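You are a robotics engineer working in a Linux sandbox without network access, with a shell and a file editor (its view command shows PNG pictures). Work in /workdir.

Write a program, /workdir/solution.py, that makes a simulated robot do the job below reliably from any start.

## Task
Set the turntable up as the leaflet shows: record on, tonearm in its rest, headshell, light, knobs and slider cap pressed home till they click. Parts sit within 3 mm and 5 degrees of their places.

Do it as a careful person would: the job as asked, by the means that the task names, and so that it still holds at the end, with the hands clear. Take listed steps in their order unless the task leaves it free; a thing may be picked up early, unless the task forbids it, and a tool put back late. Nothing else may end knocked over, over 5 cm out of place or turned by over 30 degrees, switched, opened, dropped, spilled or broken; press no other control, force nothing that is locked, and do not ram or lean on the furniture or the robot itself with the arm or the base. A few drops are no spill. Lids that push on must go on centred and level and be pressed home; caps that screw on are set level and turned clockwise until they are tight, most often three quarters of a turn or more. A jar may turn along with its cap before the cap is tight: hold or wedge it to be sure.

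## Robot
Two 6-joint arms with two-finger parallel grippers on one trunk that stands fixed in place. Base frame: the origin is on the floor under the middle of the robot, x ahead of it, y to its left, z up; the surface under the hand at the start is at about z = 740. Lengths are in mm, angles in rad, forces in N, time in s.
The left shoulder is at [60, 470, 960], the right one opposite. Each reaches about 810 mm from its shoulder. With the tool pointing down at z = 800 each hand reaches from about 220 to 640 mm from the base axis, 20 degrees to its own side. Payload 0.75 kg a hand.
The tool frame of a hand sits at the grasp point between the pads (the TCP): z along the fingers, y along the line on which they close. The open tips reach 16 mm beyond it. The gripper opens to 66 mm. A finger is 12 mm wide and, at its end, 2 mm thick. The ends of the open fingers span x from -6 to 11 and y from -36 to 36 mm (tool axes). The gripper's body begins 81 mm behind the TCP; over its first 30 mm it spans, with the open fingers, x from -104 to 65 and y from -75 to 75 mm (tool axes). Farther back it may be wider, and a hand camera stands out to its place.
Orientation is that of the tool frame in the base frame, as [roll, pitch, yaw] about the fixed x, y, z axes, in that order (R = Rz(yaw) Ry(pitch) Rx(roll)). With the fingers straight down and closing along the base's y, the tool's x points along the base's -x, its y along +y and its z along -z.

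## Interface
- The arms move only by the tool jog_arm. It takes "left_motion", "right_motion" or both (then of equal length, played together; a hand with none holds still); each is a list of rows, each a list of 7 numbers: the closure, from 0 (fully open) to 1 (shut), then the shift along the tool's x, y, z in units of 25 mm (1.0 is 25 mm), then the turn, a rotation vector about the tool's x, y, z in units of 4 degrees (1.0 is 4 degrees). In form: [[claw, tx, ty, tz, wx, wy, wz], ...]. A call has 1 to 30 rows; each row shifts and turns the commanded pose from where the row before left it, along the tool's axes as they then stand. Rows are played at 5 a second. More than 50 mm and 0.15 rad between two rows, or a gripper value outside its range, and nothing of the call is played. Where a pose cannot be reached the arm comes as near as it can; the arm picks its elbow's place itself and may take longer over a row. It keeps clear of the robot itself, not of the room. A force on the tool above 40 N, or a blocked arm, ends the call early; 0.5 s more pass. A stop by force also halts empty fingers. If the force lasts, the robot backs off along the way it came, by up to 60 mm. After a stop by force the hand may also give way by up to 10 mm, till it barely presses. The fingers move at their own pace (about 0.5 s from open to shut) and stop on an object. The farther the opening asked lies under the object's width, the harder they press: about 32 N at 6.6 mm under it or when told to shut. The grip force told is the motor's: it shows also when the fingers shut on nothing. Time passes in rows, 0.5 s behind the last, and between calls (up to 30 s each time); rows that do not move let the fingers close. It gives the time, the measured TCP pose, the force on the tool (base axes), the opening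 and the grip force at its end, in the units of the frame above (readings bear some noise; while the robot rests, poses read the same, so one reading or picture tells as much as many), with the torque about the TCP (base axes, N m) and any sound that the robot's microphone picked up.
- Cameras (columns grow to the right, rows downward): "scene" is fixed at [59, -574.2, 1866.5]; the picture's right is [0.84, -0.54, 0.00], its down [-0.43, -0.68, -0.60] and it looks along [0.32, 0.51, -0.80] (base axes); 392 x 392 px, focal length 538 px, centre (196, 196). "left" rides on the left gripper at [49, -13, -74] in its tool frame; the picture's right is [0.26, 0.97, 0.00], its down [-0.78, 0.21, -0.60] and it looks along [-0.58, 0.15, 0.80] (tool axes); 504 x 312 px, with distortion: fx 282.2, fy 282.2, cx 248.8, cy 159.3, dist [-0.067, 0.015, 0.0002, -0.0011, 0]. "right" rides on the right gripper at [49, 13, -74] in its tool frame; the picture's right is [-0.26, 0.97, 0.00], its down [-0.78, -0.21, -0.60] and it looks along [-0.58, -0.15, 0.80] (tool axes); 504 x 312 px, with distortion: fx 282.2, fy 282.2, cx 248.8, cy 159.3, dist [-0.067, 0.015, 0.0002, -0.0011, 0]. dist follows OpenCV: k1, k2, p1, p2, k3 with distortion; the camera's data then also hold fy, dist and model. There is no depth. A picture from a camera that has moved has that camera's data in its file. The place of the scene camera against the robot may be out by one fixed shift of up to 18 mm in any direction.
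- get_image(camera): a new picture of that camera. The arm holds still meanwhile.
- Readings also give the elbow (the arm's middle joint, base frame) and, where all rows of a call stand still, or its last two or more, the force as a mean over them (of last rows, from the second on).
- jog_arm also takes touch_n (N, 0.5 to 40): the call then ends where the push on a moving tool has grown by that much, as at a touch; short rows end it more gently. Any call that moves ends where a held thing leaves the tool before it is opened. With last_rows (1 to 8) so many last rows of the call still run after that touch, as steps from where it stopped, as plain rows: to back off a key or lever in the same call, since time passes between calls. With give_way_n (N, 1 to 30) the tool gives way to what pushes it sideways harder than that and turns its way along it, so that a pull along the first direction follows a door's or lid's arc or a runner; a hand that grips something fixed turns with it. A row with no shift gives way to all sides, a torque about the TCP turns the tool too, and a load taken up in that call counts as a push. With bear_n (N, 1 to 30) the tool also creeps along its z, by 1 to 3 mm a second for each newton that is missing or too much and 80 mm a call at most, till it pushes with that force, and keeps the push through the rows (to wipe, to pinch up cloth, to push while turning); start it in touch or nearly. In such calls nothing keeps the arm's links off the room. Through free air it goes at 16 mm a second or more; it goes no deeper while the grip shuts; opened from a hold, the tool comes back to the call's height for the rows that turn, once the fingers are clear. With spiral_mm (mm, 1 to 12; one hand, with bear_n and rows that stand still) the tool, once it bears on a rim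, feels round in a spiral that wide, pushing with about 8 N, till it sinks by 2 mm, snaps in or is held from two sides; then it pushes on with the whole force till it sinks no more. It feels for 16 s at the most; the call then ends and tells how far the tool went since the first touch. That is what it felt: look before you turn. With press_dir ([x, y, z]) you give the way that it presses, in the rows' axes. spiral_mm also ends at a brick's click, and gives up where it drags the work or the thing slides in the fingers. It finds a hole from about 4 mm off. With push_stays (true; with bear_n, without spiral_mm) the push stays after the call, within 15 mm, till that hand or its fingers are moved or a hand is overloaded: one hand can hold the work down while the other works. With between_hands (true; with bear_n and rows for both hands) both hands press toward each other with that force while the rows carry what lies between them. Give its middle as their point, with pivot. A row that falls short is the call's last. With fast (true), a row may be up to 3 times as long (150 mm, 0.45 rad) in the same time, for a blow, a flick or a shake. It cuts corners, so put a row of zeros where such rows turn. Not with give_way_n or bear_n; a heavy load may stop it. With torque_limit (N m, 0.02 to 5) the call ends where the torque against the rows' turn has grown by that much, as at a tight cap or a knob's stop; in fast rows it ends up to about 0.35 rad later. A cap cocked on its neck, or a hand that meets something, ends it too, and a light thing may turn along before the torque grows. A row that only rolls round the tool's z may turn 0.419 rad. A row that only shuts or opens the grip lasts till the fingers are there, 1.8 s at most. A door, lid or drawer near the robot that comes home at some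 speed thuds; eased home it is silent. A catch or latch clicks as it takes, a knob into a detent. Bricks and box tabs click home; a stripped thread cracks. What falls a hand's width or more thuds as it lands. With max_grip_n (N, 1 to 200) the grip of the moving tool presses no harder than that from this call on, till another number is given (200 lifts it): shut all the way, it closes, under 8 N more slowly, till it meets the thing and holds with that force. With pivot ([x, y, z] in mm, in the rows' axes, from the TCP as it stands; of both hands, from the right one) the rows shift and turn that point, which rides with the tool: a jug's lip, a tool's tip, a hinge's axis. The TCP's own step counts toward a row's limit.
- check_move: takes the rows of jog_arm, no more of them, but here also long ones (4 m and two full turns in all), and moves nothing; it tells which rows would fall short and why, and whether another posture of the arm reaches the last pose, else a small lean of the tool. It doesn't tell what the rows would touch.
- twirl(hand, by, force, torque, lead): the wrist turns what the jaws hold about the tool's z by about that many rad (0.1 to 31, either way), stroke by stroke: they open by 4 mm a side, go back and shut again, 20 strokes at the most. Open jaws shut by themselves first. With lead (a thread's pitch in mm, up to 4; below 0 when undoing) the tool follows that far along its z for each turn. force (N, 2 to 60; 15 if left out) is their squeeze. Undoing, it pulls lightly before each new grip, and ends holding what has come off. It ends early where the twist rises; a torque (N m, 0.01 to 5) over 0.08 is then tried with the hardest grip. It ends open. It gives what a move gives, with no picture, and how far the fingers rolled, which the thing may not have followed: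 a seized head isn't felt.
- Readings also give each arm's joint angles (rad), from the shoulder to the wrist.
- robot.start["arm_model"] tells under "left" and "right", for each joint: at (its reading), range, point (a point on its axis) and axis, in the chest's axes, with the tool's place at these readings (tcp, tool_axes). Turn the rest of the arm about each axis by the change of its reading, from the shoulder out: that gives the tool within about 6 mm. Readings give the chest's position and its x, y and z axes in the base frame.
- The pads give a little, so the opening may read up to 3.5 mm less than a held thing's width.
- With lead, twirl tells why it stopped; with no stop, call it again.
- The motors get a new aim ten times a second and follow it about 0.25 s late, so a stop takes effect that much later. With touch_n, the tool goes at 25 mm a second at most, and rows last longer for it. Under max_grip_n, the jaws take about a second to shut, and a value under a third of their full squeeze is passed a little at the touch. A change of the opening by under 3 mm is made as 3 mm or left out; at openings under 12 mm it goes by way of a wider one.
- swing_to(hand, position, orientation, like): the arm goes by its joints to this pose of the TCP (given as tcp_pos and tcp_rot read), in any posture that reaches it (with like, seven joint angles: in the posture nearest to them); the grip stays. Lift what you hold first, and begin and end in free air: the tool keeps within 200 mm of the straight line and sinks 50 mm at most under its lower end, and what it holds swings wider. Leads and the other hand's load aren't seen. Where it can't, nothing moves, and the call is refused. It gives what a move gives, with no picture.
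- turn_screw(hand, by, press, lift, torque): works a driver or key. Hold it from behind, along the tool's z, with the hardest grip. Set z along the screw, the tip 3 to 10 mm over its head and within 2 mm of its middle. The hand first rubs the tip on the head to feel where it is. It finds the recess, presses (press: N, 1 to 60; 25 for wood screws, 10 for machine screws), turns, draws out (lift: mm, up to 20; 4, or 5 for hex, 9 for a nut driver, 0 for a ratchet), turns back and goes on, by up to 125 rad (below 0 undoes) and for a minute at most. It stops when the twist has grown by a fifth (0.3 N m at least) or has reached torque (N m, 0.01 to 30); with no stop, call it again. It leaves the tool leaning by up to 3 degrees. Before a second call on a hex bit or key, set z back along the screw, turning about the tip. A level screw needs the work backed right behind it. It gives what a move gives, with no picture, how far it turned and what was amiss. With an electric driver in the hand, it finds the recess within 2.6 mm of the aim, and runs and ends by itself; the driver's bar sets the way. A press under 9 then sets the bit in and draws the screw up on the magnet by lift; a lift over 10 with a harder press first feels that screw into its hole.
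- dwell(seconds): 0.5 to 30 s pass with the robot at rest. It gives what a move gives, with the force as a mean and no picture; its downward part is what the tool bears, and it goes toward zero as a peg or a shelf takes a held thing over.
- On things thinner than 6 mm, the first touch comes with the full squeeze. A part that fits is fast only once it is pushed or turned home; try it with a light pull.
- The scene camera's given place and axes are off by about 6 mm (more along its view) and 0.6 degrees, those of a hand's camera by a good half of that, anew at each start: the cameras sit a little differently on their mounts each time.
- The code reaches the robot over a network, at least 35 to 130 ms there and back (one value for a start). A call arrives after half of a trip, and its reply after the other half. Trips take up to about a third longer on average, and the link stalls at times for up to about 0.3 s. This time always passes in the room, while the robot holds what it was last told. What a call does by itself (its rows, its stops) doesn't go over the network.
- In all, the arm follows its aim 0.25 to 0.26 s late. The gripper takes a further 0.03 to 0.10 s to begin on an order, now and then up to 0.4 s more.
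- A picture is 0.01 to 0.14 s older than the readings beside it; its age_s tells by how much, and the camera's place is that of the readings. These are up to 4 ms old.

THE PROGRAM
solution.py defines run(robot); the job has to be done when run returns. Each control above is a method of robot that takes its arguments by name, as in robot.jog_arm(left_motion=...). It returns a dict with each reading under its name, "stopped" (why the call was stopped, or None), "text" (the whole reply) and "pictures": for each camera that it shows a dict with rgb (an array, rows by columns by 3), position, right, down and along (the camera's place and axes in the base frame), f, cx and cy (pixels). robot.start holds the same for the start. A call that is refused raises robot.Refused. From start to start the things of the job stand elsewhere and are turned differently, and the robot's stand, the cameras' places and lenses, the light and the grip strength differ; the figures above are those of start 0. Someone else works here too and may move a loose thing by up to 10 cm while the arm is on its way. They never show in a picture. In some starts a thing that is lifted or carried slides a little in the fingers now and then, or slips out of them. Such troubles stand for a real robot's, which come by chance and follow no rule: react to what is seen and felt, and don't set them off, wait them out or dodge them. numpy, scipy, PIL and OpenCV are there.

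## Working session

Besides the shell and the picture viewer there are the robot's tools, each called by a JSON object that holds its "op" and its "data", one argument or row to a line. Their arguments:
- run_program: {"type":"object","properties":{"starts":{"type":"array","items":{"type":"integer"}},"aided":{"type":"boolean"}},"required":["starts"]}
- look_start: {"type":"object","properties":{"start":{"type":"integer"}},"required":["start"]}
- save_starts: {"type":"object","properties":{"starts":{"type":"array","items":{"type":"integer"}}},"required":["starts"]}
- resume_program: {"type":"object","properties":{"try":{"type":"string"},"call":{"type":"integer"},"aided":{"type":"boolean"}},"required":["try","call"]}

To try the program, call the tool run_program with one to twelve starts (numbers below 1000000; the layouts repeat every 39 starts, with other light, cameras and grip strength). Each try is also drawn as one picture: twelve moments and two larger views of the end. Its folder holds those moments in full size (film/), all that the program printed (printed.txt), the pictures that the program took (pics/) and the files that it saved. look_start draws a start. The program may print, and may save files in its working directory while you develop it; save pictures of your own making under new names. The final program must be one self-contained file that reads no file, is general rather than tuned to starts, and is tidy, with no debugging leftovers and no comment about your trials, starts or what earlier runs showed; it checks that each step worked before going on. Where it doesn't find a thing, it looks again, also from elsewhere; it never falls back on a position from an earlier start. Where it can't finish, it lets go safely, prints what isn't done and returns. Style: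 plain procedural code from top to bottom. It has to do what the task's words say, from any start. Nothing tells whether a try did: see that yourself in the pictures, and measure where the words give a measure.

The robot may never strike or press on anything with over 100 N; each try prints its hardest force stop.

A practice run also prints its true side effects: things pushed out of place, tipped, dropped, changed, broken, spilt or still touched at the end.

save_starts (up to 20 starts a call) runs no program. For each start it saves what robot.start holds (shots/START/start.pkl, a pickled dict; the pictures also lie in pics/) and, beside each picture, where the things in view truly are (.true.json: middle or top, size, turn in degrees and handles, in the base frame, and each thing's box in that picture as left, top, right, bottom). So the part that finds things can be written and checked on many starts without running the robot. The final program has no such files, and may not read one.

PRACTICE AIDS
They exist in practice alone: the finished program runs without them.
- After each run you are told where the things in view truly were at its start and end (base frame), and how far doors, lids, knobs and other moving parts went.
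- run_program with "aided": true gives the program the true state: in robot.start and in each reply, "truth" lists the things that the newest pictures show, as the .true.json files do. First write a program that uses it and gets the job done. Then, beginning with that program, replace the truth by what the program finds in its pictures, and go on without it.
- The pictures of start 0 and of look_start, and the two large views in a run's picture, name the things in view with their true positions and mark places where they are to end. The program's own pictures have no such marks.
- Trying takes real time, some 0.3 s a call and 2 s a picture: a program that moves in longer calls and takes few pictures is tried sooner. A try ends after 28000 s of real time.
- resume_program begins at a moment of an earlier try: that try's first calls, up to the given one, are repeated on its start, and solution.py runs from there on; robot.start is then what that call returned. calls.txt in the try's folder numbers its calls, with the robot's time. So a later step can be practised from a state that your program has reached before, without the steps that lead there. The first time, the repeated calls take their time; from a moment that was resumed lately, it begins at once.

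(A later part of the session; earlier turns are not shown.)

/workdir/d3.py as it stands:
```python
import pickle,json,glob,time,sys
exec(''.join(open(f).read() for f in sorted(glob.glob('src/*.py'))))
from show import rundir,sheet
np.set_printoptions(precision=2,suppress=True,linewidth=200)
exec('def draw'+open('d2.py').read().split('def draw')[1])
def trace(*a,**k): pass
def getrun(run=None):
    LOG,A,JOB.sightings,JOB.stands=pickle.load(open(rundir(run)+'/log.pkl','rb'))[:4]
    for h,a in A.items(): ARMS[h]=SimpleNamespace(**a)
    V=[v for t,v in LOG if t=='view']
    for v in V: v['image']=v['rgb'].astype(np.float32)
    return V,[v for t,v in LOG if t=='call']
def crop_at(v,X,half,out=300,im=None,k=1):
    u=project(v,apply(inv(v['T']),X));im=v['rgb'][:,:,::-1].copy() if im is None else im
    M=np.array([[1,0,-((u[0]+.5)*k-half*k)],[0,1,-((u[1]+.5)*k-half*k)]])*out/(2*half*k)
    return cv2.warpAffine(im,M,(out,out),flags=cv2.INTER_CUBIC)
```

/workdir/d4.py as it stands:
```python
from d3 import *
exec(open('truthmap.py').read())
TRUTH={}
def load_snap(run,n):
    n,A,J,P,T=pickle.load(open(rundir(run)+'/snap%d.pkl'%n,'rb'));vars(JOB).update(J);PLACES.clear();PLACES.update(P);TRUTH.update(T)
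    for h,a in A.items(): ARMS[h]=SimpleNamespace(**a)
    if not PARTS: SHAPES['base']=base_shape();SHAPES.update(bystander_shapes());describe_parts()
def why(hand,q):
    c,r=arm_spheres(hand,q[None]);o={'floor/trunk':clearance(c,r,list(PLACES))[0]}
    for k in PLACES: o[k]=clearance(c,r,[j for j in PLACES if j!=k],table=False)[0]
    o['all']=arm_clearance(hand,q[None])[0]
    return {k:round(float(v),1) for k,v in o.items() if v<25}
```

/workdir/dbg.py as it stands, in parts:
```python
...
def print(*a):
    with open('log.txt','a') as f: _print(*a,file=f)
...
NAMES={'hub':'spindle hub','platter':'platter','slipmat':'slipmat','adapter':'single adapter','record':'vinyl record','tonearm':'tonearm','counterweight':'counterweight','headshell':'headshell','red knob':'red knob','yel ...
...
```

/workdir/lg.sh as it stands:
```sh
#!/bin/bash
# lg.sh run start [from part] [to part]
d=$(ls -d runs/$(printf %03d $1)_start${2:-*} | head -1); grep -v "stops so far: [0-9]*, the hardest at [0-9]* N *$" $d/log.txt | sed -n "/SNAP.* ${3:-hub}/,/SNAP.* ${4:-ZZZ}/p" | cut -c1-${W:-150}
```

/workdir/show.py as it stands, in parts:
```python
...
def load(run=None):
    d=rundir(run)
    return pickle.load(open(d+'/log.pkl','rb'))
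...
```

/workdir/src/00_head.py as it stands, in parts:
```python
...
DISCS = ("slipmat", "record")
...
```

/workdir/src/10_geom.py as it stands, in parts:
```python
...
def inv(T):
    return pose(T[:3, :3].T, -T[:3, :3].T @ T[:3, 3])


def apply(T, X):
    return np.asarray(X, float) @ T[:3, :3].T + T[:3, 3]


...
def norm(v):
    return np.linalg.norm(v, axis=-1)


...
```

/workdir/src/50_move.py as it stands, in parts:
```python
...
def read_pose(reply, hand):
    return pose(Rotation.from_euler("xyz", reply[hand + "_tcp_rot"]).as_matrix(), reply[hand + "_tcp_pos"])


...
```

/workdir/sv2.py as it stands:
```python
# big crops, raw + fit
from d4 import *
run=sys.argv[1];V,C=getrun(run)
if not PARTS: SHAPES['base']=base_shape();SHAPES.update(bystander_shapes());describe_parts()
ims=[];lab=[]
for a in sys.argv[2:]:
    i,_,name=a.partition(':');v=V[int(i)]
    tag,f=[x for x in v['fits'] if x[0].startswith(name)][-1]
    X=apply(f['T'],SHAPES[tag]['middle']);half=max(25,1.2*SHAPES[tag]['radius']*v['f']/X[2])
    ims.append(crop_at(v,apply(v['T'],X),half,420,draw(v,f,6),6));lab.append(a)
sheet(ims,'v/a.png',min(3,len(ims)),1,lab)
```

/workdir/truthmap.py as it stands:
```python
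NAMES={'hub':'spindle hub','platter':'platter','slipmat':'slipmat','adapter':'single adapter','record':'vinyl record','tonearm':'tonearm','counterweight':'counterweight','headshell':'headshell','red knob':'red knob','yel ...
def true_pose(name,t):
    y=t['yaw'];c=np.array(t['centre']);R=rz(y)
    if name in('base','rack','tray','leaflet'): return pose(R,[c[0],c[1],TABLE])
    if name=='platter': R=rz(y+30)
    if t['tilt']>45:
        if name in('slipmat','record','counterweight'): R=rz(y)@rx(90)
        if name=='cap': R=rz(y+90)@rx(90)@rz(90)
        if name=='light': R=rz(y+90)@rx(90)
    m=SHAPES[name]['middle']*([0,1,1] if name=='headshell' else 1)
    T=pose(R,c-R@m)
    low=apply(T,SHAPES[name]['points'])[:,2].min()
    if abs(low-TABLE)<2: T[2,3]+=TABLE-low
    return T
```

View /workdir/v/a.png

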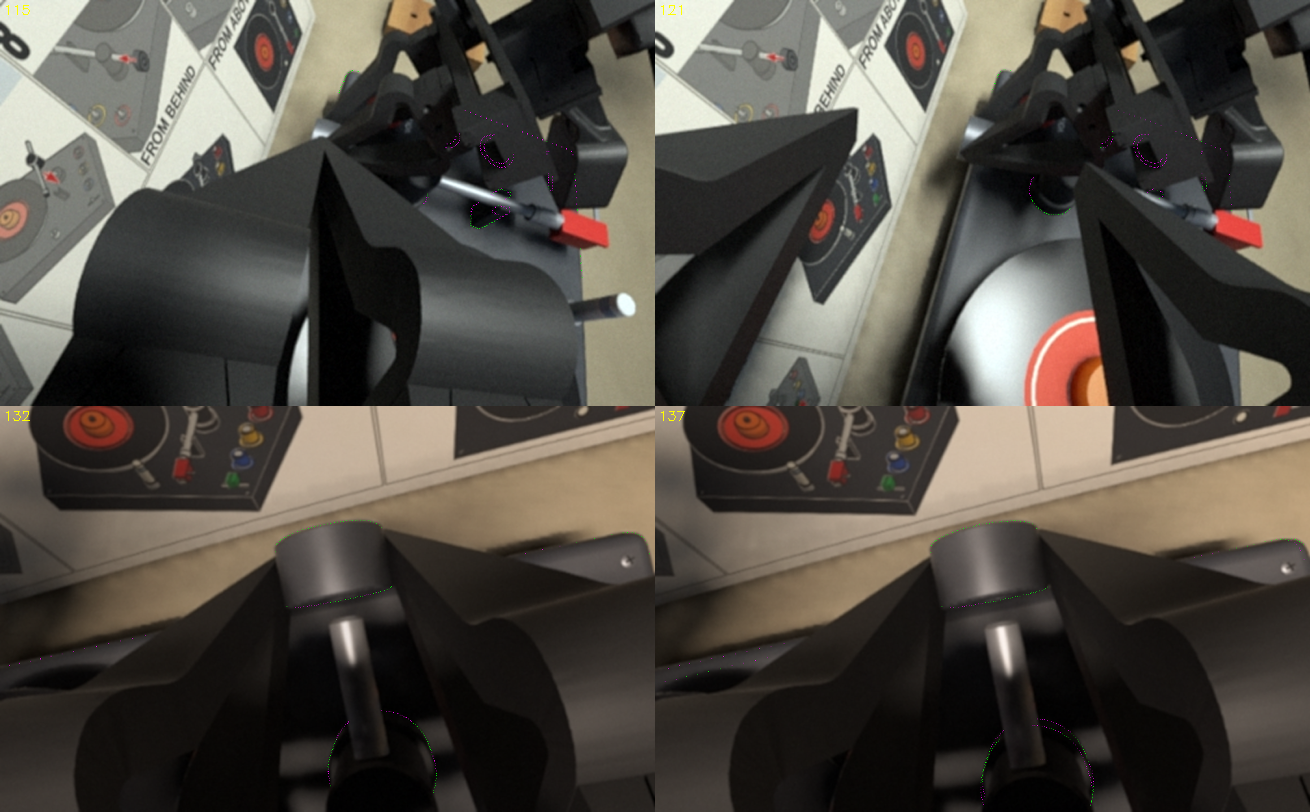

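```bash
cd /workdir; ./lg.sh 41 144 platter slipmat | grep -v -E "v[0-9]+ support" | cut -c1-200 | head -40; ./lg.sh 41 147 platter slipmat | grep -v -E "v[0-9]+ support" | cut -c1-200 | head -30; cat src/50_move.py
```

```text
SNAP 118 platter
 118  172 PLAN platter 1.4 L0/0(cam above)
 127  187 settled miss [0.7 -0.5 -0.1 0.3 -0.0 0.1]
 128  188 shut width 55.7 wanted 55.4 miss [1.2 -0.9 0.1 0.3 -0.3 0.1]
 130  190 hold change [0.6 1.3 0.1 0.4 -0.3 0.1]
 130  190 PLAN platter 0.6 L1/1(cam above)
     call 131 swing_to stopped (left hand): the held thing left the tool; the commanded pose is now the measured one 
 131  193 SETBACK why Setback('a swing went astray')
 135  198 PLAN platter 1.4 L8/7(cam above)
 142  218 settled miss [-0.4 -1.1 0.5 -0.2 -0.0 0.1]
 143  219 shut width 55.7 wanted 55.4 miss [-0.1 -1.0 0.7 -0.2 -0.1 0.1]
 145  221 hold change [0.5 1.2 0.3 0.2 -0.2 -0.0]
 145  221 PLAN platter 0.4 L8/8(cam above)
 151  230 hold change [-0.7 -0.1 -0.1 -0.0 0.4 -0.1]
 151  230 host change [-1.2 0.2 -1.2 -0.3 0.8 40.4]
 153  234 close miss [-0.6 -0.0 -0.1 0.1 0.2 -0.1]
 156  240 in left 1.8 miss [-0.4 0.4 -1.8 0.2 0.2 -0.1]
 158  243 press n 5.0 left 1.5 miss [-0.3 0.2 -1.5 0.1 0.2 0.1] force [-0.3 1.1 5.6]
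 162  249 result off [-0.5 -0.3 0.4] tilt 0.1
     TRUE platter [ 0.35 -0.77  0.  ] tilt 0 yaw -80
SNAP 162 slipmat
SNAP 116 platter
 116  169 PLAN platter 4.7 L45/45(cam below)
 128  189 settled miss [-0.3 -0.3 0.4 -0.1 0.1 0.1]
 129  190 shut width 55.7 wanted 55.4 miss [-0.4 -0.7 0.4 -0.1 0.1 0.2]
 131  192 hold change [0.1 0.8 -0.1 -0.1 -0.1 0.0]
 131  192 PLAN platter 2.0 L45/45(cam below)
     call 132 swing_to stopped (left hand): the held thing left the tool; the commanded pose is now the measured one 
 132  194 SETBACK why Setback('a swing went astray')
 136  200 PLAN platter 6.1 L46/45(cam above)
 142  220 settled miss [0.5 -0.3 -0.4 -0.2 -0.0 0.1]
 143  221 shut width 55.7 wanted 55.4 miss [0.3 0.2 -0.3 -0.3 0.1 0.3]
     MOVED 143 slipmat [0. 6. 0.] turn 0 tilt 90
 145  223 hold change [0.5 0.1 0.0 -0.2 -0.4 0.3]
 145  223 PLAN platter 2.0 L45/45(cam above)
 151  232 hold change [0.2 0.1 0.1 -0.1 0.0 0.3]
 151  232 host change [0.5 0.9 -1.7 1.2 -2.1 49.5]
 153  237 close miss [0.6 -0.2 0.8 0.1 -0.1 -0.1]
 156  242 in left 1.9 miss [-0.1 -0.1 -1.9 0.0 -0.1 0.2]
 158  246 press n 5.0 left 1.9 miss [-0.1 -0.1 -1.9 -0.2 0.1 0.2] force [-11.7 9.3 8.6]
 162  252 result off [0.3 0.9 0.2] tilt 0.2
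     TRUE platter [ 0.51 -0.66  0.  ] tilt 0 yaw -170
SNAP 162 slipmat
# ---------------------------------------------------------------- moving the arms

def read_pose(reply, hand):
    return pose(Rotation.from_euler("xyz", reply[hand + "_tcp_rot"]).as_matrix(), reply[hand + "_tcp_pos"])


def listen(reply):
    """Notes when the part that is being fitted has clicked home."""
    if "snap" in str(reply.get("heard")):
        JOB.clicked.add(JOB.part)
    return reply


def take_readings(reply):
    """Notes a reply. The joint readings are coarse, so they are fused with the finer pose reading."""
    for hand, arm in ARMS.items():
        q = np.delete(reply[hand + "_joint angles"], 2)
        J, weights = jacobian(hand, q), np.repeat([1 / 0.1 ** 2, 1 / 0.001 ** 2], 3)
        miss = gap_between(tool_pose(hand, q, true=False), read_pose(reply, hand))
        arm.q = q + np.linalg.solve((J.T * weights) @ J + np.eye(6) / 0.00055 ** 2, (J.T * weights) @ miss)
        arm.width = reply[hand + "_gripper_width"]
        arm.force = np.array(reply.get(hand + "_mean force", reply[hand + "_ft_force"]))
    JOB.reply = reply
    return listen(reply)


def play(hand, aims, rest=3):
    """Sends the arm through joint aims, one row each, and lets it come to rest. Tells why it was stopped, if it was."""
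    arm = ARMS[hand]
    poses = tool_pose(hand, np.array([arm.aim, *aims]), true=False)
    steps = [step_of(inv(a) @ b) / ROW_UNITS for a, b in zip(poses, poses[1:])] + rest * [np.zeros(6)]
    rows = [[float(arm.claw), *step.tolist()] for step in steps]
    for first in range(0, len(rows), 30):
        try:
            reply = take_readings(JOB.robot.jog_arm(**{hand + "_motion": rows[first:first + 30]}))
        except JOB.robot.Refused as refusal:
            reply = dict(stopped=str(refusal))
        if reply["stopped"]:
            break
    if reply["stopped"]:
        arm.aim, arm.aim_is_sure = arm.q - sag(hand, arm.q), False
    elif len(aims):
        arm.aim = aims[-1]
    return reply["stopped"]


def aim_for(hand, q, way):
    """The aim that brings the joints to q when they go the given way: it leads them by their sag and friction."""
    return q - sag(hand, q) - ARMS[hand].bias + FRICTION * way


def learn_bias(hand, before, way):
    """Notes what sag and friction leave unexplained in the joints that have just moved the way they were driven."""
    arm = ARMS[hand]
    slipped = ((arm.q - before) * way > 0.002) & arm.aim_is_sure
    arm.bias = np.clip(arm.bias + 0.55 * slipped * (aim_for(hand, arm.q, way) - arm.aim), -0.03, 0.03)


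def glide(hand, T, pace=12, rest=3, free=True):
    """Moves the tool straight to T at about pace mm a row. If it is free of any touch, the joints' bias is learnt."""
    arm = ARMS[hand]
    start, path = tool_pose(hand), [arm.q]
    gap = gap_between(start, T)
    count = int(max(norm(gap[:3]) / pace, norm(gap[3:]) / 0.07)) + 1
    for share in np.arange(1, count + 1) / count:
        path.append(exact_joints(hand, between(start, T, share), path[-1]))
    path = np.array(path)
    if joint_room(hand, path[-1]) < -0.1 or norm(gap_between(tool_pose(hand, path[-1]), T)[:3]) > 4:
        raise Setback("a pose is out of reach")
    ways = np.tanh(np.diff(path, axis=0) * count / 0.0015)
    if play(hand, aim_for(hand, path[1:], ways), rest):
        raise Setback("the hand was stopped")
    if free:
        learn_bias(hand, path[0], ways[-1])


def settle(hand, T, point, within, axis=np.zeros(3), tries=6, free=True):
    """Nudges the tool till the given point of it lies where T has it. Small misses along the axis don't count."""
    arm = ARMS[hand]
    for attempt in range(tries + 1):
        gap = gap_between(tool_pose(hand), T, point)
        gap[:3] -= axis * np.clip(gap[:3] @ axis, -1, 1)
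        if norm(gap[:3]) < within and norm(gap[3:]) < 0.02 or attempt == tries:
            return norm(gap[:3])
        J = jacobian(hand, arm.q, point) * np.repeat([1, 40], 3)[:, None]
        damping = np.diag([15, 15, 15, 90, 90, 20]) ** 2
        step = 0.8 * np.linalg.solve(J.T @ J + damping, J.T @ (gap * np.repeat([1, 40], 3)))
        way, before = np.sign(step) * (np.abs(step) * norm(J.T) > 0.2), arm.q
        aim = aim_for(hand, arm.q + step, 0.85 * way)
        aim = np.where(way * (aim - arm.aim) < np.abs(step), arm.aim + step * np.abs(way), aim)
        if play(hand, [aim], rest=2):
            raise Setback("the hand was stopped")
        if free:
            learn_bias(hand, before, way)


def swing(hand, q, halvings=3):
    """Moves the arm by its joints to the readings q, in stretches that each keep close to a straight line."""
    arm = ARMS[hand]
    arm.retreat = None
    aim = np.clip(aim_for(hand, q, np.tanh((q - arm.q) / 0.05)), *arm.limits.T)
    path = tool_pose(hand, np.linspace(arm.aim, aim, 9), true=False)
    at = path[:, :3, 3]
    curved = norm(at - np.linspace(at[0], at[-1], 9)).max() > 110 or at[:, 2].min() < at[[0, -1], 2].min() - 30
    if halvings and curved:
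        middles = arm.q + np.outer([0.5, 0.4, 0.6, 0.3, 0.7, 0.2, 0.8], q - arm.q)
        swing(hand, middles[np.minimum(np.abs(middles[:, 4]), 0.3).argmax()], halvings - 1)
        swing(hand, q, halvings - 1)
        return
    try:
        stopped = take_readings(JOB.robot.swing_to(
            hand=hand, position=at[-1].tolist(), like=np.insert(aim, 2, 0).tolist(),
            orientation=Rotation.from_matrix(path[-1, :3, :3]).as_euler("xyz").tolist()))["stopped"]
    except JOB.robot.Refused:
        trace("swing refused", q=arm.q, to=q)
        stopped = play(hand, np.linspace(arm.aim, aim, int(np.abs(aim - arm.aim).sum() / 0.06) + 2)[1:])
    arm.aim, arm.aim_is_sure = aim, not stopped and np.abs(arm.q - q).max() < 0.25
    if not arm.aim_is_sure:
        arm.aim = arm.q - sag(hand, arm.q)
        raise Setback("a swing went astray")


def withdraw(hand):
    """Takes a hand back out of close quarters, by the way that was noted for it."""
    arm = ARMS[hand]
    if arm.retreat is not None:
        T, arm.retreat = arm.retreat, None
        glide(hand, T, pace=6, free=False)


def set_opening(hand, width):
    ARMS[hand].claw = float(np.clip(1 - width / FULL_OPENING, 0, 1))
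    play(hand, [], rest=3)


def take_picture(hand):
    """A picture of a hand's camera, with the camera's true place."""
    return make_view(hand, listen(JOB.robot.get_image(camera=hand))["pictures"][hand])


def make_view(hand, picture):
    arm = ARMS[hand]
    rgb = np.asarray(picture["rgb"])
    return dict(hand=hand, q=arm.q, width=arm.width, rgb=rgb, image=rgb.astype(np.float32), f=picture["f"],
                fy=picture.get("fy", picture["f"]), cx=picture["cx"] - 0.5, cy=picture["cy"] - 0.5,
                dist=np.array(picture.get("dist", np.zeros(5)), float), T=tool_pose(hand) @ camera_pose(hand))


def wake_up(robot):
    """Sets up what is known about the arms from the start's readings."""
    JOB.robot, JOB.sightings, JOB.stands, JOB.seated, JOB.part, JOB.handled = robot, [], [], {}, None, set()
    JOB.clicked, JOB.ends_known, JOB.last_seen, JOB.failed_turns, JOB.towed = set(), set(), {}, [], {}
    JOB.setbacks = Counter()
    JOB.evidence, JOB.bare_table, JOB.table_colour = {}, np.zeros((0, 2)), 140 * TABLE_TINT
    for notes in (PLACES, STOWAGE, THINGS):
        notes.clear()
    for hand in SHOULDERS:
        picture = robot.start["pictures"][hand]
        eye = pose(squared_up(np.c_[picture["right"], picture["down"], picture["along"]]), picture["position"])
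        ARMS[hand] = SimpleNamespace(
            limits=np.delete(robot.start["arm_model"][hand]["range"], 2, 0), errors=np.zeros((8, 6)),
            error_poses=[np.eye(4)] * 8, camera=inv(read_pose(robot.start, hand)) @ eye,
            claw=0.0, bias=np.zeros(6), aim_is_sure=False, held=None, hold=None, retreat=None, mishaps=0)
    take_readings(robot.start)
    for hand, arm in ARMS.items():
        arm.aim = arm.q - sag(hand, arm.q)
```

```bash
cd /workdir; for d in runs/*_start*; do [ -f $d/log.txt ] && awk -v d=$d '/^SNAP/{p=$3} /left the tool|has left the fingers/{print d,p,$0}' $d/log.txt; done | cut -c1-130; python - <<'E'
from d4 import *
for run,ns in (('41_144',range(127,137)),('41_147',range(128,138))):
  V,C=getrun(run)
  for c in C:
    if c['n'] in ns:
        r=c['r'];print(c['n'],c['name'],r.get('clock'),r.get('left_tcp_pos'),r.get('left_gripper_width'),r.get('left_grasp_force'),r.get('left_ft_force'),r.get('heard'),[(t['centre'],t['yaw'],t['tilt']) for t in r.get('truth') or [] if t['name']=='platter'])
E
```

```text
runs/039_start108 platter      call 253 jog_arm stopped in row 7 (left hand): the held thing left the tool; the commanded pose is 
runs/039_start89 counterweight      call 350 swing_to stopped (right hand): the held thing left the tool; the commanded pose is no
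runs/039_start92 headshell      call 514 jog_arm stopped in row 3 (left hand): the held thing left the tool; the commanded pose is
runs/041_start144 platter      call 131 swing_to stopped (left hand): the held thing left the tool; the commanded pose is now the 
runs/041_start147 platter      call 132 swing_to stopped (left hand): the held thing left the tool; the commanded pose is now the 
127 jog_arm 187.1 [316.5, 284.5, 758.6] 65.9 0.1 [0.9, -0.7, 3.0] None [([314.0, 288.0, 747.0], 84.0, 0)]
128 jog_arm 188.5 [316.1, 285.0, 758.5] 55.7 33.7 [-0.2, -1.9, 2.7] None [([314.0, 289.0, 748.0], 84.0, 0)]
129 jog_arm 190.5 [316.1, 285.5, 779.3] 55.7 32.9 [-0.7, -0.1, -8.9] None [([314.0, 289.0, 768.0], 83.0, 0)]
130 get_image None None None None None None [([314.0, 289.0, 768.0], 83.0, 0)]
131 swing_to 193.0 [305.1, 279.2, 824.4] 0.0 23.3 [-2.6, 3.4, 1.1] None [([311.0, 280.0, 747.0], 66.0, 0)]
132 jog_arm 194.6 [306.7, 278.9, 824.1] 65.9 0.1 [-3.0, 1.9, 0.3] None [([311.0, 280.0, 747.0], 66.0, 0)]
133 swing_to 197.1 [289.2, 258.8, 995.5] 65.9 0.1 [1.6, 0.8, -4.0] None [([311.0, 280.0, 747.0], 66.0, 0)]
134 jog_arm 198.3 [289.2, 258.6, 996.0] 65.9 0.2 [1.0, -0.2, -3.6] None [([311.0, 280.0, 747.0], 66.0, 0)]
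135 get_image None None None None None None [([311.0, 280.0, 747.0], 66.0, 0)]
136 jog_arm 207.2 [289.7, 257.9, 997.8] 65.9 0.1 [0.8, 0.1, -1.9] None [([311.0, 280.0, 747.0], 66.0, 0)]
128 jog_arm 188.7 [446.5, 268.1, 754.6] 65.4 0.1 [1.5, -0.6, 3.0] None [([448.0, 265.0, 747.0], 118.0, 0)]
129 jog_arm 190.1 [446.6, 268.5, 754.6] 55.7 32.8 [1.4, -1.3, 4.8] None [([449.0, 266.0, 748.0], 118.0, 0)]
130 jog_arm 192.1 [443.6, 268.1, 773.2] 55.7 33.3 [4.0, -1.4, -10.7] None [([445.0, 266.0, 766.0], 117.0, 0)]
131 get_image None None None None None None [([445.0, 266.0, 766.0], 117.0, 0)]
132 swing_to 194.5 [477.3, 251.8, 971.9] 0.0 25.3 [-1.6, 1.3, 2.1] None [([511.0, 234.0, 752.0], 119.0, 3)]
133 jog_arm 196.1 [477.9, 252.9, 972.0] 65.9 0.1 [-2.5, 0.4, 1.9] None [([511.0, 234.0, 752.0], 119.0, 3)]
134 swing_to 198.9 [445.0, 243.4, 987.1] 65.9 0.1 [0.4, 1.7, -4.2] None [([511.0, 234.0, 752.0], 119.0, 3)]
135 jog_arm 200.1 [445.1, 243.2, 987.6] 65.9 0.0 [0.8, 0.1, -3.0] None [([511.0, 234.0, 752.0], 119.0, 3)]
136 get_image None None None None None None [([511.0, 234.0, 752.0], 119.0, 3)]
137 jog_arm 208.2 [444.7, 242.2, 989.6] 65.9 0.1 [0.3, 0.4, -3.4] None [([511.0, 234.0, 752.0], 119.0, 3)]
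```

```bash
cd /workdir; cat > g4.py <<'E'
# true slides of the held part in the fingers between calls
from d4 import *
import glob
for d in sorted(glob.glob('runs/0[34][0-9]_start*')):
    r,s=d[5:].split('_start')
    if int(r)<35: continue
    try: LOG=pickle.load(open(d+'/log.pkl','rb'))[0]
    except Exception as e: continue
    C=[v for t,v in LOG if t=='call'];prev={};out=[]
    snaps=[(int(l.split()[1]),l.split(None,2)[2].strip()) for l in open(d+'/log.txt') if l.startswith('SNAP')]
    for c in C:
        x=c['r'];part=[p for n,p in snaps if n<c['n']]
        if not part or 'left_tcp_pos' not in x: continue
        part=part[-1];t=[t for t in x.get('truth') or [] if t['name']==NAMES[part]]
        for h in('left','right'):
            if x[h+'_grasp_force']>15 and t:
                T=read_pose(x,h);p=apply(inv(T),t[0]['centre'])
                if norm(p)<120:
                    if h in prev and prev[h][0]==part and t[0]['centre'][2]>0 and norm(p-prev[h][1])>(9 if part in DISCS else 5.5) : out.append('%s@%d%s %s'%(part,c['n'],c['name'][0],(p-prev[h][1]).round()))
                    prev[h]=(part,p)
            elif x[h+'_grasp_force']<=15: prev.pop(h,None)
    print(r,s,'; '.join(out)[:400])
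E
python g4.py
```

```text
035 1 platter@120s [-1. -7.  2.]; slipmat@153s [ 9.  8. -1.]; slipmat@154s [17.  3. -2.]; adapter@187s [ -7. -10.   3.]; record@219s [ 4. -8.  1.]; record@220s [ -6. -10.  -1.]; record@222s [-13.   7.  -0.]; yellow knob@396s [ 5.  3. -1.]; blue knob@427s [-2. -5.  0.]; light@497s [-1. -6.  0.]; light@498s [-5. -2. -2.]
035 2 yellow knob@488s [-7. -2.  1.]; blue knob@521s [ 6. -1. -0.]; blue knob@522s [ 1. -6. -0.]; cap@551s [-11.   5.   5.]; light@587s [-8.  2.  0.]
035 3 hub@85s [1. 5. 2.]; platter@119s [-2. -5.  2.]; cap@754s [-2. -3. -4.]; light@900s [5. 8. 0.]
036 0 
036 7 
037 41 
037 43 
037 45 
037 49 
037 53 
037 55 
037 58 
037 63 
037 66 
037 69 
038 40 
038 42 light@609s [ 4. -0.  6.]
038 44 hub@102s [-8.  6. -2.]; hub@103s [-1. -8. -3.]; platter@161s [1. 5. 6.]; slipmat@198s [12. -6. -2.]; slipmat@203s [-24. -13.  -3.]; slipmat@204s [-3. 10. -1.]; slipmat@205s [-18.  24.  -2.]; record@310s [12.  3. -3.]; record@311s [  3. -19.  -4.]; record@313s [-26. -12.  -3.]; record@314s [-2. 10. -0.]; record@315s [-16.  23.  -2.]
038 47 slipmat@164s [11.  1. -0.]; slipmat@168s [-7. -9. -0.]; slipmat@171s [-12.  10.   2.]; record@242s [10. -1. -1.]; record@249s [-14.  12.  -1.]; counterweight@317s [-2. -5. -5.]; counterweight@318s [ 6. -3. -3.]; red knob@405s [10.  2.  1.]; blue knob@469s [ 5. -8. -3.]; cap@512s [-4.  4.  3.]; cap@530s [ 1. -4. -7.]; cap@579s [0. 6. 8.]; cap@597s [-1. -5. -7.]; cap@644s [1. 6. 7.]; cap@664s [-1. -
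038 48 hub@99s [ 2. 12. -1.]
038 51 hub@91s [ 2. 18. -2.]
038 52 hub@101s [13. 15. -0.]; platter@128s [12. -3. -1.]; platter@129s [ 1. 13.  2.]; adapter@195s [-2. 10. -2.]; record@227s [-9. -8. -2.]; record@231s [ 19. -10.  -1.]; record@232s [2. 9. 1.]; red knob@369s [-4.  4. -0.]; yellow knob@405s [-1. -6. -1.]; yellow knob@406s [-7.  6. -1.]; cap@476s [-2.  7. -2.]; cap@477s [ 8.  8. -4.]; light@516s [-7. -3. -0.]; light@548s [ -0. -11.   7.]; light@549s [-0.
038 54 hub@87s [7. 3. 7.]; hub@88s [-1. 10.  4.]; platter@115s [-2.  6.  1.]; platter@116s [-9.  0. -1.]; platter@138s [6. 1. 8.]; platter@139s [ 5. 11.  7.]; slipmat@172s [-7.  9.  0.]; adapter@205s [-3.  7.  3.]; record@247s [12.  4.  4.]; record@251s [10. -5.  1.]; record@253s [ -5. -20.  -1.]; tonearm@288s [ 5. -4.  2.]; counterweight@317s [-2. -3. -7.]; counterweight@318s [ 6. -3. -5.]; headshell@38
039 102 
039 103 hub@95s [-4. -2.  4.]; slipmat@188j [-11.  -2.  -0.]; record@261j [-11.  -3.  -0.]; tonearm@297j [ 5. -3.  1.]; tonearm@298j [-3. -7. -0.]; tonearm@299j [-8.  1. -1.]; tonearm@300j [-2.  5. -2.]; headshell@420s [ -1. -13.   1.]; headshell@421s [-10.  12.  -2.]; red knob@494s [-5. 13.  2.]; cap@621s [ 2. 12.  0.]
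039 104 slipmat@228s [ 15. -10.  -1.]; record@289j [ -1. -17.   2.]; record@293j [ 5. -8. -0.]
039 105 hub@102s [1. 9. 0.]; platter@135s [-3.  6.  4.]; platter@136s [-6. -7.  1.]; adapter@211s [-2. 10. -1.]; headshell@394s [-17.  -6. -32.]; headshell@417j [-3. -1. 11.]; headshell@419j [-3.  1.  6.]; red knob@435s [ 3. -4. -2.]; yellow knob@468s [-3.  6. -1.]; blue knob@503s [-6. -2.  3.]; light@708s [ -3. -10.   2.]
039 108 platter@253j [-2. -4. 26.]
039 113 hub@93s [-6. -1. -2.]
039 78 hub@98s [ -9. -12.   1.]; platter@124s [-3. -7. -2.]; slipmat@171s [-15.   2.   5.]; slipmat@172j [-29.   3.  -3.]; slipmat@173j [-9. -2. -7.]; adapter@208s [6. 8. 1.]; record@237s [-3. 10.  5.]; record@238j [20. 18. -1.]; record@239j [ 24. -20.  -2.]; record@240j [  7. -29.  -2.]; counterweight@309s [-3. -5. -0.]; yellow knob@442s [ 6. 14. 10.]; cap@546s [-6. 13. -2.]; cap@547j [ 5. 10.  6.]; cap
039 83 hub@93s [-8.  7. -6.]; hub@94s [  0. -10.  -4.]
039 88 record@252j [-6.  1.  9.]; counterweight@513s [ 8. -3. -2.]; counterweight@514s [ 9.  0. -5.]; yellow knob@641j [ 8. -4. -3.]; yellow knob@642j [-3. -6. -2.]; yellow knob@643j [-5.  4. -1.]; yellow knob@644j [ 5.  6. -2.]; cap@740j [-15.  17.  -5.]; cap@741j [ 0.  7. -1.]; cap@742s [18. 10. -7.]; light@776s [  2. -18.  -7.]; light@777j [  1. -16.   3.]
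039 89 hub@104s [-5. -9.  2.]; platter@139s [-6.  1.  3.]; platter@140s [-2. -7.  7.]; slipmat@173s [22.  2. -3.]; slipmat@174j [15.  2.  3.]; adapter@218s [  5. -10.  -2.]; record@250s [ 31. -20.  -5.]; record@251j [-14. -28.  -2.]; record@252j [-28.  -3.  -1.]; record@253j [-20.  19.   0.]; tonearm@314s [ 7. -1. -2.]; counterweight@350s [30. -1. 39.]; counterweight@353j [  0.   1. -23.]; counterweight@
039 92 hub@106s [-1. -9.  0.]; platter@133s [-5.  5. -0.]; platter@156s [ 3. -7. -3.]; platter@163j [-2. -1.  5.]; platter@201j [ 3.  3. -4.]; platter@230j [6. 0. 2.]; platter@231j [ 2. -8.  2.]; platter@232j [-8. -7.  1.]; slipmat@275j [12. -0.  1.]; slipmat@276j [  2. -14.   1.]; record@340j [11.  1.  1.]; record@341j [  7. -13.   1.]; tonearm@373j [-6. -2.  0.]; tonearm@374j [-2. -5. -2.]; headshell@5
039 97 hub@97s [-0. -6.  6.]; platter@129s [ 2. -8.  1.]; slipmat@160s [8. 8. 1.]; slipmat@161s [30.  2. -2.]; record@227s [16. -0.  1.]; record@228j [ -4. -15.  -1.]; record@229j [-19.  -4.  -0.]; record@230j [-15.  15.  -1.]; tonearm@261s [-0. -4.  4.]; red knob@375s [  4. -16.  -2.]; yellow knob@430s [-19.  15.  -2.]; yellow knob@431s [15. 12.  0.]; blue knob@463s [ 3. -5. -5.]; cap@504s [ -3.  16. -1
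040 136 hub@102s [-1. -8.  3.]; platter@136s [ 2. -7.  1.]; slipmat@169s [11.  6.  0.]; slipmat@170j [  4. -13.  -0.]; slipmat@171j [-15. -11.  -0.]; slipmat@172j [-19.   8.  -1.]; record@238s [18.  1.  5.]; record@239j [ -4. -15.  -1.]; record@240j [-20.  -5.  -1.]; record@241j [-15.  15.  -0.]; headshell@394s [-12.  -6. -34.]; headshell@397j [ 4. -0. -5.]; headshell@398j [ 4. -0. -3.]; headshell@418j [-
040 143 slipmat@189s [-8.  2.  4.]
041 117 hub@100s [-10. -11.   1.]; platter@126s [ 2. -8.  0.]; platter@127s [-8. -6. -2.]; slipmat@155s [-15.  -0.   5.]; slipmat@156j [-30.   5.  -2.]; slipmat@157j [-8. -0. -6.]; adapter@192s [1. 7. 3.]; record@230s [-1. 10.  3.]; record@231j [20. 18. -0.]; record@232j [ 24. -19.   0.]; record@233j [  7. -28.  -1.]; headshell@364j [ 3.  0. -6.]; headshell@379j [-3.  1. 11.]; headshell@381j [-7. -1.  7.]
041 122 hub@92s [-9.  7. -5.]; hub@93s [  2. -11.  -5.]; platter@130j [-1.  8. -2.]; platter@131j [ 9. -2.  0.]; platter@132j [3. 4. 4.]; slipmat@172s [12. 12. -2.]; slipmat@173j [ 17.  -4. -10.]; slipmat@174j [  9. -15.  -9.]; record@241j [ 9.  4. -2.]; record@242j [  9. -10.  -4.]; record@244j [-19.  -9.  -4.]; record@245j [-25.  18.  -2.]; record@246j [-2.  9. -1.]; tonearm@278s [-5.  6. -0.]; tonearm@
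041 127 record@329j [ 2. -9.  1.]; counterweight@428j [-12.   9.  -6.]; counterweight@429j [-2. 10. -3.]; counterweight@430s [12. 12.  4.]; counterweight@470s [-11. -19.   1.]; headshell@588s [-2.  5. -3.]; headshell@589s [-0. -6. -0.]; headshell@610s [-0. 12.  5.]; headshell@611s [  5. -13.   2.]; yellow knob@737j [ 7. -6. -2.]; yellow knob@738j [-5. -7. -1.]; yellow knob@739j [-7.  6. -1.]; yellow knob@
041 128 hub@91s [ -5. -12.   1.]; platter@119s [-2. -5. -0.]; slipmat@151s [ 25. -12.   0.]; slipmat@152j [ -9. -25.  -1.]; slipmat@153j [-26.  -4.  -1.]; slipmat@154j [-21.  15.  -1.]; adapter@195s [11. 10. -1.]; record@225s [ 31. -19.  -6.]; record@226j [-13. -27.  -2.]; record@227j [-28.  -2.  -0.]; record@228j [-20.  17.   0.]; counterweight@338s [-4. 14.  3.]; counterweight@339j [-7. -6.  0.]; counte
041 131 platter@131s [-12. -12.  -2.]; slipmat@163s [-12.   8.   4.]; adapter@196s [-15.   1.  -0.]; adapter@197s [  4. -12.   0.]; record@228j [8. 5. 1.]; record@229j [ 9. -9.  2.]; record@230j [  1. -10.   1.]; tonearm@295s [ -5. -14.  -2.]; headshell@433s [-6.  4.  0.]; headshell@434s [-8. -2.  0.]; headshell@455s [ 0. 11. 11.]; headshell@478j [ 2. -5.  3.]; headshell@480s [-2. -5. -5.]; headshell@488s
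041 138 hub@94s [ 7.  5. -1.]; platter@122s [ 0.  2. 10.]; slipmat@150s [-18. -14.   2.]; slipmat@151j [ 20. -25.   1.]; slipmat@152j [30. 12.  1.]; slipmat@153j [13. 28.  1.]; adapter@187s [-7. -5. -1.]; adapter@188s [ 5.  7. -2.]; record@238s [-22. -17.   5.]; record@239j [ 22. -25.   2.]; record@240j [32. 12. -1.]; record@241j [13. 26. -1.]; red knob@445s [-1. -6.  3.]; yellow knob@477s [-2.  5.  0.]; 
041 141 tonearm@305s [2. 6. 1.]; headshell@407s [ -5.  -4. -35.]; headshell@427j [-5.  2.  9.]
041 142 hub@122s [-4. -5.  1.]; platter@188j [-1.  2.  6.]; platter@310j [ 2. -2.  7.]; platter@334s [ 4. -4. -2.]; slipmat@406j [-11.  -1.   1.]
041 144 hub@101s [1. 9. 1.]; platter@131s [-4.  1. 66.]; platter@147s [-6. -5. -1.]; headshell@372s [-13.  -5. -27.]; headshell@375j [ 0.  2. -6.]; headshell@376j [  3.  -1. -10.]; headshell@399j [-4.  0.  8.]; yellow knob@451s [-2.  5. -1.]; blue knob@485s [-7. -2. -1.]; light@566s [4. 6. 5.]
041 147 platter@147s [11. -0.  1.]; counterweight@380j [-12. -12.   3.]; counterweight@381j [ 10. -15.   1.]; counterweight@382j [15. -1. -3.]; counterweight@383j [ 7.  9. -2.]; counterweight@384s [-5. 14. -2.]; headshell@466j [  2.  -1. -36.]; headshell@470j [ 5.  1. -6.]; headshell@485j [-0.  0.  7.]; yellow knob@543s [-0.  6.  1.]; cap@626j [-7.  6.  3.]; cap@627j [-4.  6. -1.]; cap@628s [ 11.  15. -10
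041 152 platter@111s [5. 1. 3.]; record@255j [-6. -8. -0.]; light@655j [-4.  6. -0.]; light@656j [4. 4. 0.]
041 182 slipmat@192s [-8.  3.  5.]; record@302j [ 8. -6. -1.]; tonearm@337j [ 9. 10.  0.]; tonearm@338j [-9. 10. -1.]; tonearm@339j [-10.  -6.   0.]; tonearm@340j [  6. -11.   1.]; cap@628s [ 6.  8. -6.]; cap@629j [-0. 12.  1.]; cap@630j [-3.  2.  7.]; light@676j [-5.  7.  0.]; light@677j [-1.  9. -3.]; light@678j [ 1.  5. -5.]
```

```bash
cd /workdir; ./lg.sh 41 127 hub "red knob" | grep -E "SNAP|MOVED|SETBACK|PLAN|towed|call |result|TRUE|down|host|aside|stuck|in left|press" | grep -v "PLAN.*inf" | sed -n 1,150p | cut -c1-118 | awk '/SNAP.*slipmat/||/SNAP.*platter/||/SNAP.*headshell/{p=1} /SNAP.*(adapter|red)/{p=0} p'
```

```text
SNAP 109 platter
 109  160 PLAN platter 1.7 L7/7(cam above)
 118  174 PLAN platter 0.8 L7/7(cam above)
     MOVED 118 slipmat [12. -7.  0.] turn 7 tilt 88
     MOVED 118 vinyl record [9. 5. 0.] turn 7 tilt 92
     MOVED 118 record rack [10. -5.  0.] turn 7 tilt 0
 124  183 host change [-0.0 -0.3 -0.2 1.6 -2.8 39.4]
 138  203 in left 0.9 miss [0.5 -0.6 -0.9 -0.2 -0.1 0.1]
 140  206 press n 5.0 left 0.6 miss [-0.6 -0.4 -0.6 0.0 0.1 -0.0] force [-3.4 2.0 4.1]
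 144  212 result off [-0.2 0.7 0.4] tilt 0.2
     TRUE platter [0.05 0.02 0.  ] tilt 0 yaw -70
SNAP 144 slipmat
     MOVED 213 slipmat [16. 23.  0.] turn -5 tilt 88
     MOVED 213 vinyl record [19. 15.  0.] turn -5 tilt 89
     MOVED 213 record rack [14. 18.  0.] turn -5 tilt 0
 216  313 PLAN slipmat 3.5 L10/84(cam above)
     MOVED 217 slipmat [ -1. -11.   0.] turn 1 tilt 89
     MOVED 227 vinyl record [-2. -5.  1.] turn 0 tilt 90
 229  334 PLAN slipmat 3.2 L84/84(cam above)
 241  367 host change [0.4 0.6 -0.8 1.8 -2.9 39.4]
 246  373 host change [0.4 0.6 -0.8 1.8 -2.9 39.4]
 252  381 stuck goal 3.6 left 8.4 miss [-1.3 0.1 0.0 0.3 0.7 0.1]
 253  388 in left -1.4 miss [1.3 -1.7 1.4 -1.0 -1.2 -0.2]
 257  394 result off [-0.8 0.3 -1.2] tilt 0.1
     TRUE slipmat [-0.09 -0.97  0.5 ] tilt 0 yaw 109
SNAP 496 headshell
 496  829 PLAN headshell 1.4 R15/15(cam below)
 507  844 PLAN headshell 0.6 R15/15(cam below)
 513  850 host change [0.0 -0.4 -0.1 -0.1 0.6 0.2]
 518  858 stuck goal 5.4 left 9.5 miss [-0.1 0.5 1.0 0.5 -0.5 -0.2]
 520  866 stuck goal 3.7 left 9.7 miss [0.0 -0.1 2.7 0.7 -0.8 -0.3]
 522  875 stuck goal 3.6 left 9.7 miss [0.2 -0.8 3.1 0.9 -0.8 -0.1]
 524  883 stuck goal 3.6 left 9.8 miss [0.4 -1.6 2.6 0.8 -0.8 -0.4]
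 526  891 stuck goal 3.8 left 9.5 miss [0.1 -0.3 0.8 0.6 -0.6 0.0]
 528  900 stuck goal 3.4 left 9.4 miss [-0.3 1.2 3.8 0.9 -0.6 0.2]
 528  900 SETBACK why Setback("the part doesn't go in")
 531  904 PLAN headshell 2.6 R15/15(cam below)
 539  911 aside change [-1.1 0.0 0.2 0.0 -4.7 -0.2]
 539  911 host change [0.0 -0.4 -0.1 -0.1 0.6 0.2]
 543  918 stuck goal 6.0 left 9.9 miss [0.7 -2.7 -0.1 0.2 -0.3 -0.2]
 545  927 in left 6.3 miss [7.1 -2.2 -1.5 0.1 -0.3 -0.0]
 566  958 press n 17.5 left 1.2 miss [0.5 0.6 -1.2 0.1 0.1 -0.0] force [3.4 -4.1 22.0]
     call 576 jog_arm stopped in row 4 (right hand): the arm was blocked; the commanded pose is now the measured one 
 576  974 press n 25.0 left 4.7 miss [4.7 0.2 -1.2 0.0 0.3 -0.3] force [-17.9 4.9 -2.5]
 579  980 SETBACK why Setback("the headshell didn't click")
 587  990 PLAN headshell 3.5 R15/15(cam below)+R37/37(cam below)
 593 1000 down miss [-0.6 -0.5 -2.1 -0.2 0.1 0.4]
 597 1007 PLAN headshell 2.2 R37/37(cam below)
 609 1023 PLAN headshell 0.8 R37/37(cam below)
 615 1031 host change [0.0 -0.4 -0.1 -0.1 0.6 0.2]
 619 1038 stuck goal 1.4 left 7.3 miss [0.8 -3.2 3.2 0.5 -0.3 -0.7]
 621 1047 stuck goal 1.6 left 7.4 miss [0.9 -3.6 3.4 0.5 -0.2 -0.6]
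 623 1055 stuck goal 1.4 left 7.4 miss [1.0 -4.3 3.4 0.2 -0.6 -0.6]
 625 1063 stuck goal 1.5 left 7.4 miss [0.9 -3.7 3.6 0.6 -0.4 -0.4]
 627 1072 stuck goal 1.3 left 7.4 miss [0.6 -2.2 4.8 0.5 -0.5 -0.4]
 629 1080 stuck goal 1.3 left 7.3 miss [0.7 -3.0 5.6 0.5 -1.0 -0.2]
 629 1080 SETBACK why Setback("the part doesn't go in")
 632 1084 PLAN headshell 2.9 R37/37(cam below)
 640 1092 aside change [-0.4 0.0 -1.8 -0.0 -0.5 -0.0]
 640 1092 host change [0.0 -0.4 -0.1 -0.1 0.6 0.2]
 651 1108 stuck goal 6.4 left 9.8 miss [0.2 -0.7 2.1 -0.2 -0.6 0.2]
 653 1116 stuck goal 3.6 left 6.6 miss [0.7 -2.8 1.0 -0.2 -0.5 0.4]
 654 1123 in left 4.9 miss [5.0 0.4 -1.1 -0.6 -0.0 0.3]
 672 1149 press n 17.5 left 2.5 miss [-1.0 -0.3 -2.5 0.1 -0.0 -0.1] force [14.0 -10.0 19.4]
     call 677 jog_arm heard: snap snap
 677 1157 press n 15.0 left -0.8 miss [-0.7 -0.6 -3.7 -0.5 0.6 -0.4] force [-11.9 -3.1 3.9]
 684 1169 result off [-0.0 0.4 -1.3] tilt 3.3
     TRUE headshell [ 0.23  0.31 -1.83] tilt 92 yaw 0
```

```bash
cd /workdir; python g3.py headshell $(for s in 117 122 127 128 131 138 141 144 147 152 182; do echo 41_$s; done) 40_136 | cut -c1-170; python sv2.py 41_127 $(grep -E "^ (513|539|615|640) .*headshell v" runs/041_start127/log.txt | awk '{print substr($4,2)":headshell"}' | uniq | head -6)
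```

```text
41_117 heads 351 [ -0.4 -10.9   5.2] tilt 87 yaw 0 arm [-0.6  0.5  1.1] host [-0.1 -0.4 -0.2 -2.5 0.0 -0.3] aside [-0.9 0.0 -0.5 -0.1 1.7 0.1]
     stuck     stuck     stuck41_122 heads 404 [ -0.4 -12.5   4.2] tilt 88 yaw -1 arm [ 0.4 -0.4  1.2] host [0.4 0.3 -0.0 -1.9 0.3 -0.2] aside [-0.0 0.1 -0.9 0.1 1.6 -0.2
     stuck     stuck41_127 heads 517 [  2.9 -10.6  -0.8] tilt 90 yaw 1 arm [0.2 1.1 1.1] host [0.0 -0.4 -0.1 -0.1 0.6 0.2] aside 
     stuck     stuck     stuck     stuck     stuck     stuck41_127 heads 542 [  2.9 -10.6   0.2] tilt 94 yaw -1 arm [0.2 1.1 0.1] host [0.0 -0.4 -0.1 -0.1 0.6 0.2] aside 
     stuck41_127 heads 617 [  1.  -14.2   0.2] tilt 89 yaw -1 arm [0.  0.1 0.1] host [0.0 -0.4 -0.1 -0.1 0.6 0.2] aside 
     stuck     stuck     stuck     stuck     stuck     stuck41_127 heads 650 [  1.4 -12.3   0.2] tilt 90 yaw 0 arm [0.  0.1 0.1] host [0.0 -0.4 -0.1 -0.1 0.6 0.2] aside [
     stuck     stuck41_128 heads 407 [  2.3 -11.    6.2] tilt 85 yaw 1 arm [-0.1  0.5  1.2] host [0.5 -0.5 -3.2 -4.1 -1.8 0.6] aside 
     stuck41_131 heads 464 [ -0.4 -11.9   2.2] tilt 90 yaw -1 arm [0.4 0.5 0.2] host [-0.3 -0.0 -0.5 -1.4 -0.1 -0.3] aside 
     stuck41_138 heads 397 [  1.3 -10.    5.2] tilt 88 yaw 1 arm [0.9 0.5 1.2] host [0.1 0.1 0.1 -2.1 -0.7 0.5] aside 
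     stuck     stuck     stuck41_141 heads 401 [ -0.  -10.8   0.2] tilt 90 yaw 0 arm [-0.   0.5  0.2] host [-0.1 0.4 -0.4 -0.4 0.3 -0.5] aside 
     stuck41_144 heads 366 [  0.3 -10.9   5.2] tilt 89 yaw 0 arm [-0.1  0.5  1.2] host [-0.2 0.2 -0.1 -1.9 0.2 0.2] aside [-0.3 0.0 0.1 -0.1 0.1 0.1]
     stuck41_147 heads 459 [ -0.6 -10.8   3.2] tilt 89 yaw 0 arm [0.7 0.6 0.2] host [-0.0 -0.1 0.1 -1.9 -0.1 -0.4] aside 
     stuck41_152 heads 414 [  0.  -10.1   5.2] tilt 88 yaw 1 arm [-0.1  1.6  1.2] host [-0.4 -0.5 0.3 -2.2 0.9 -0.1] aside 
     stuck     stuck     stuck     stuck41_182 heads 463 [ -0.8 -10.    4.2] tilt 88 yaw -1 arm [-0.2  0.6  1.2] host [-0.0 -0.1 0.0 -2.0 -0.4 -0.5] aside 
     stuck     stuck40_136 heads 360 [-0.6 -8.9 -1.8] tilt 91 yaw 0 arm [-0.4  0.5  0.2] host [-0.1 -0.1 -0.9 -1.0 0.0 -0.1] aside [0.5 -0.0 -2.6 -0.0 -1.2 0.0]
     stuck     stuck     stuck     stuck40_136 heads 387 [-1.6 -8.9  2.2] tilt 89 yaw 0 arm [-0.4  0.5  1.2] host [-0.0 -0.2 -0.8 -1.7 -0.2 -0.5] aside [0.5 0.1 -1.1 0.1 
     stuck     stuck
```

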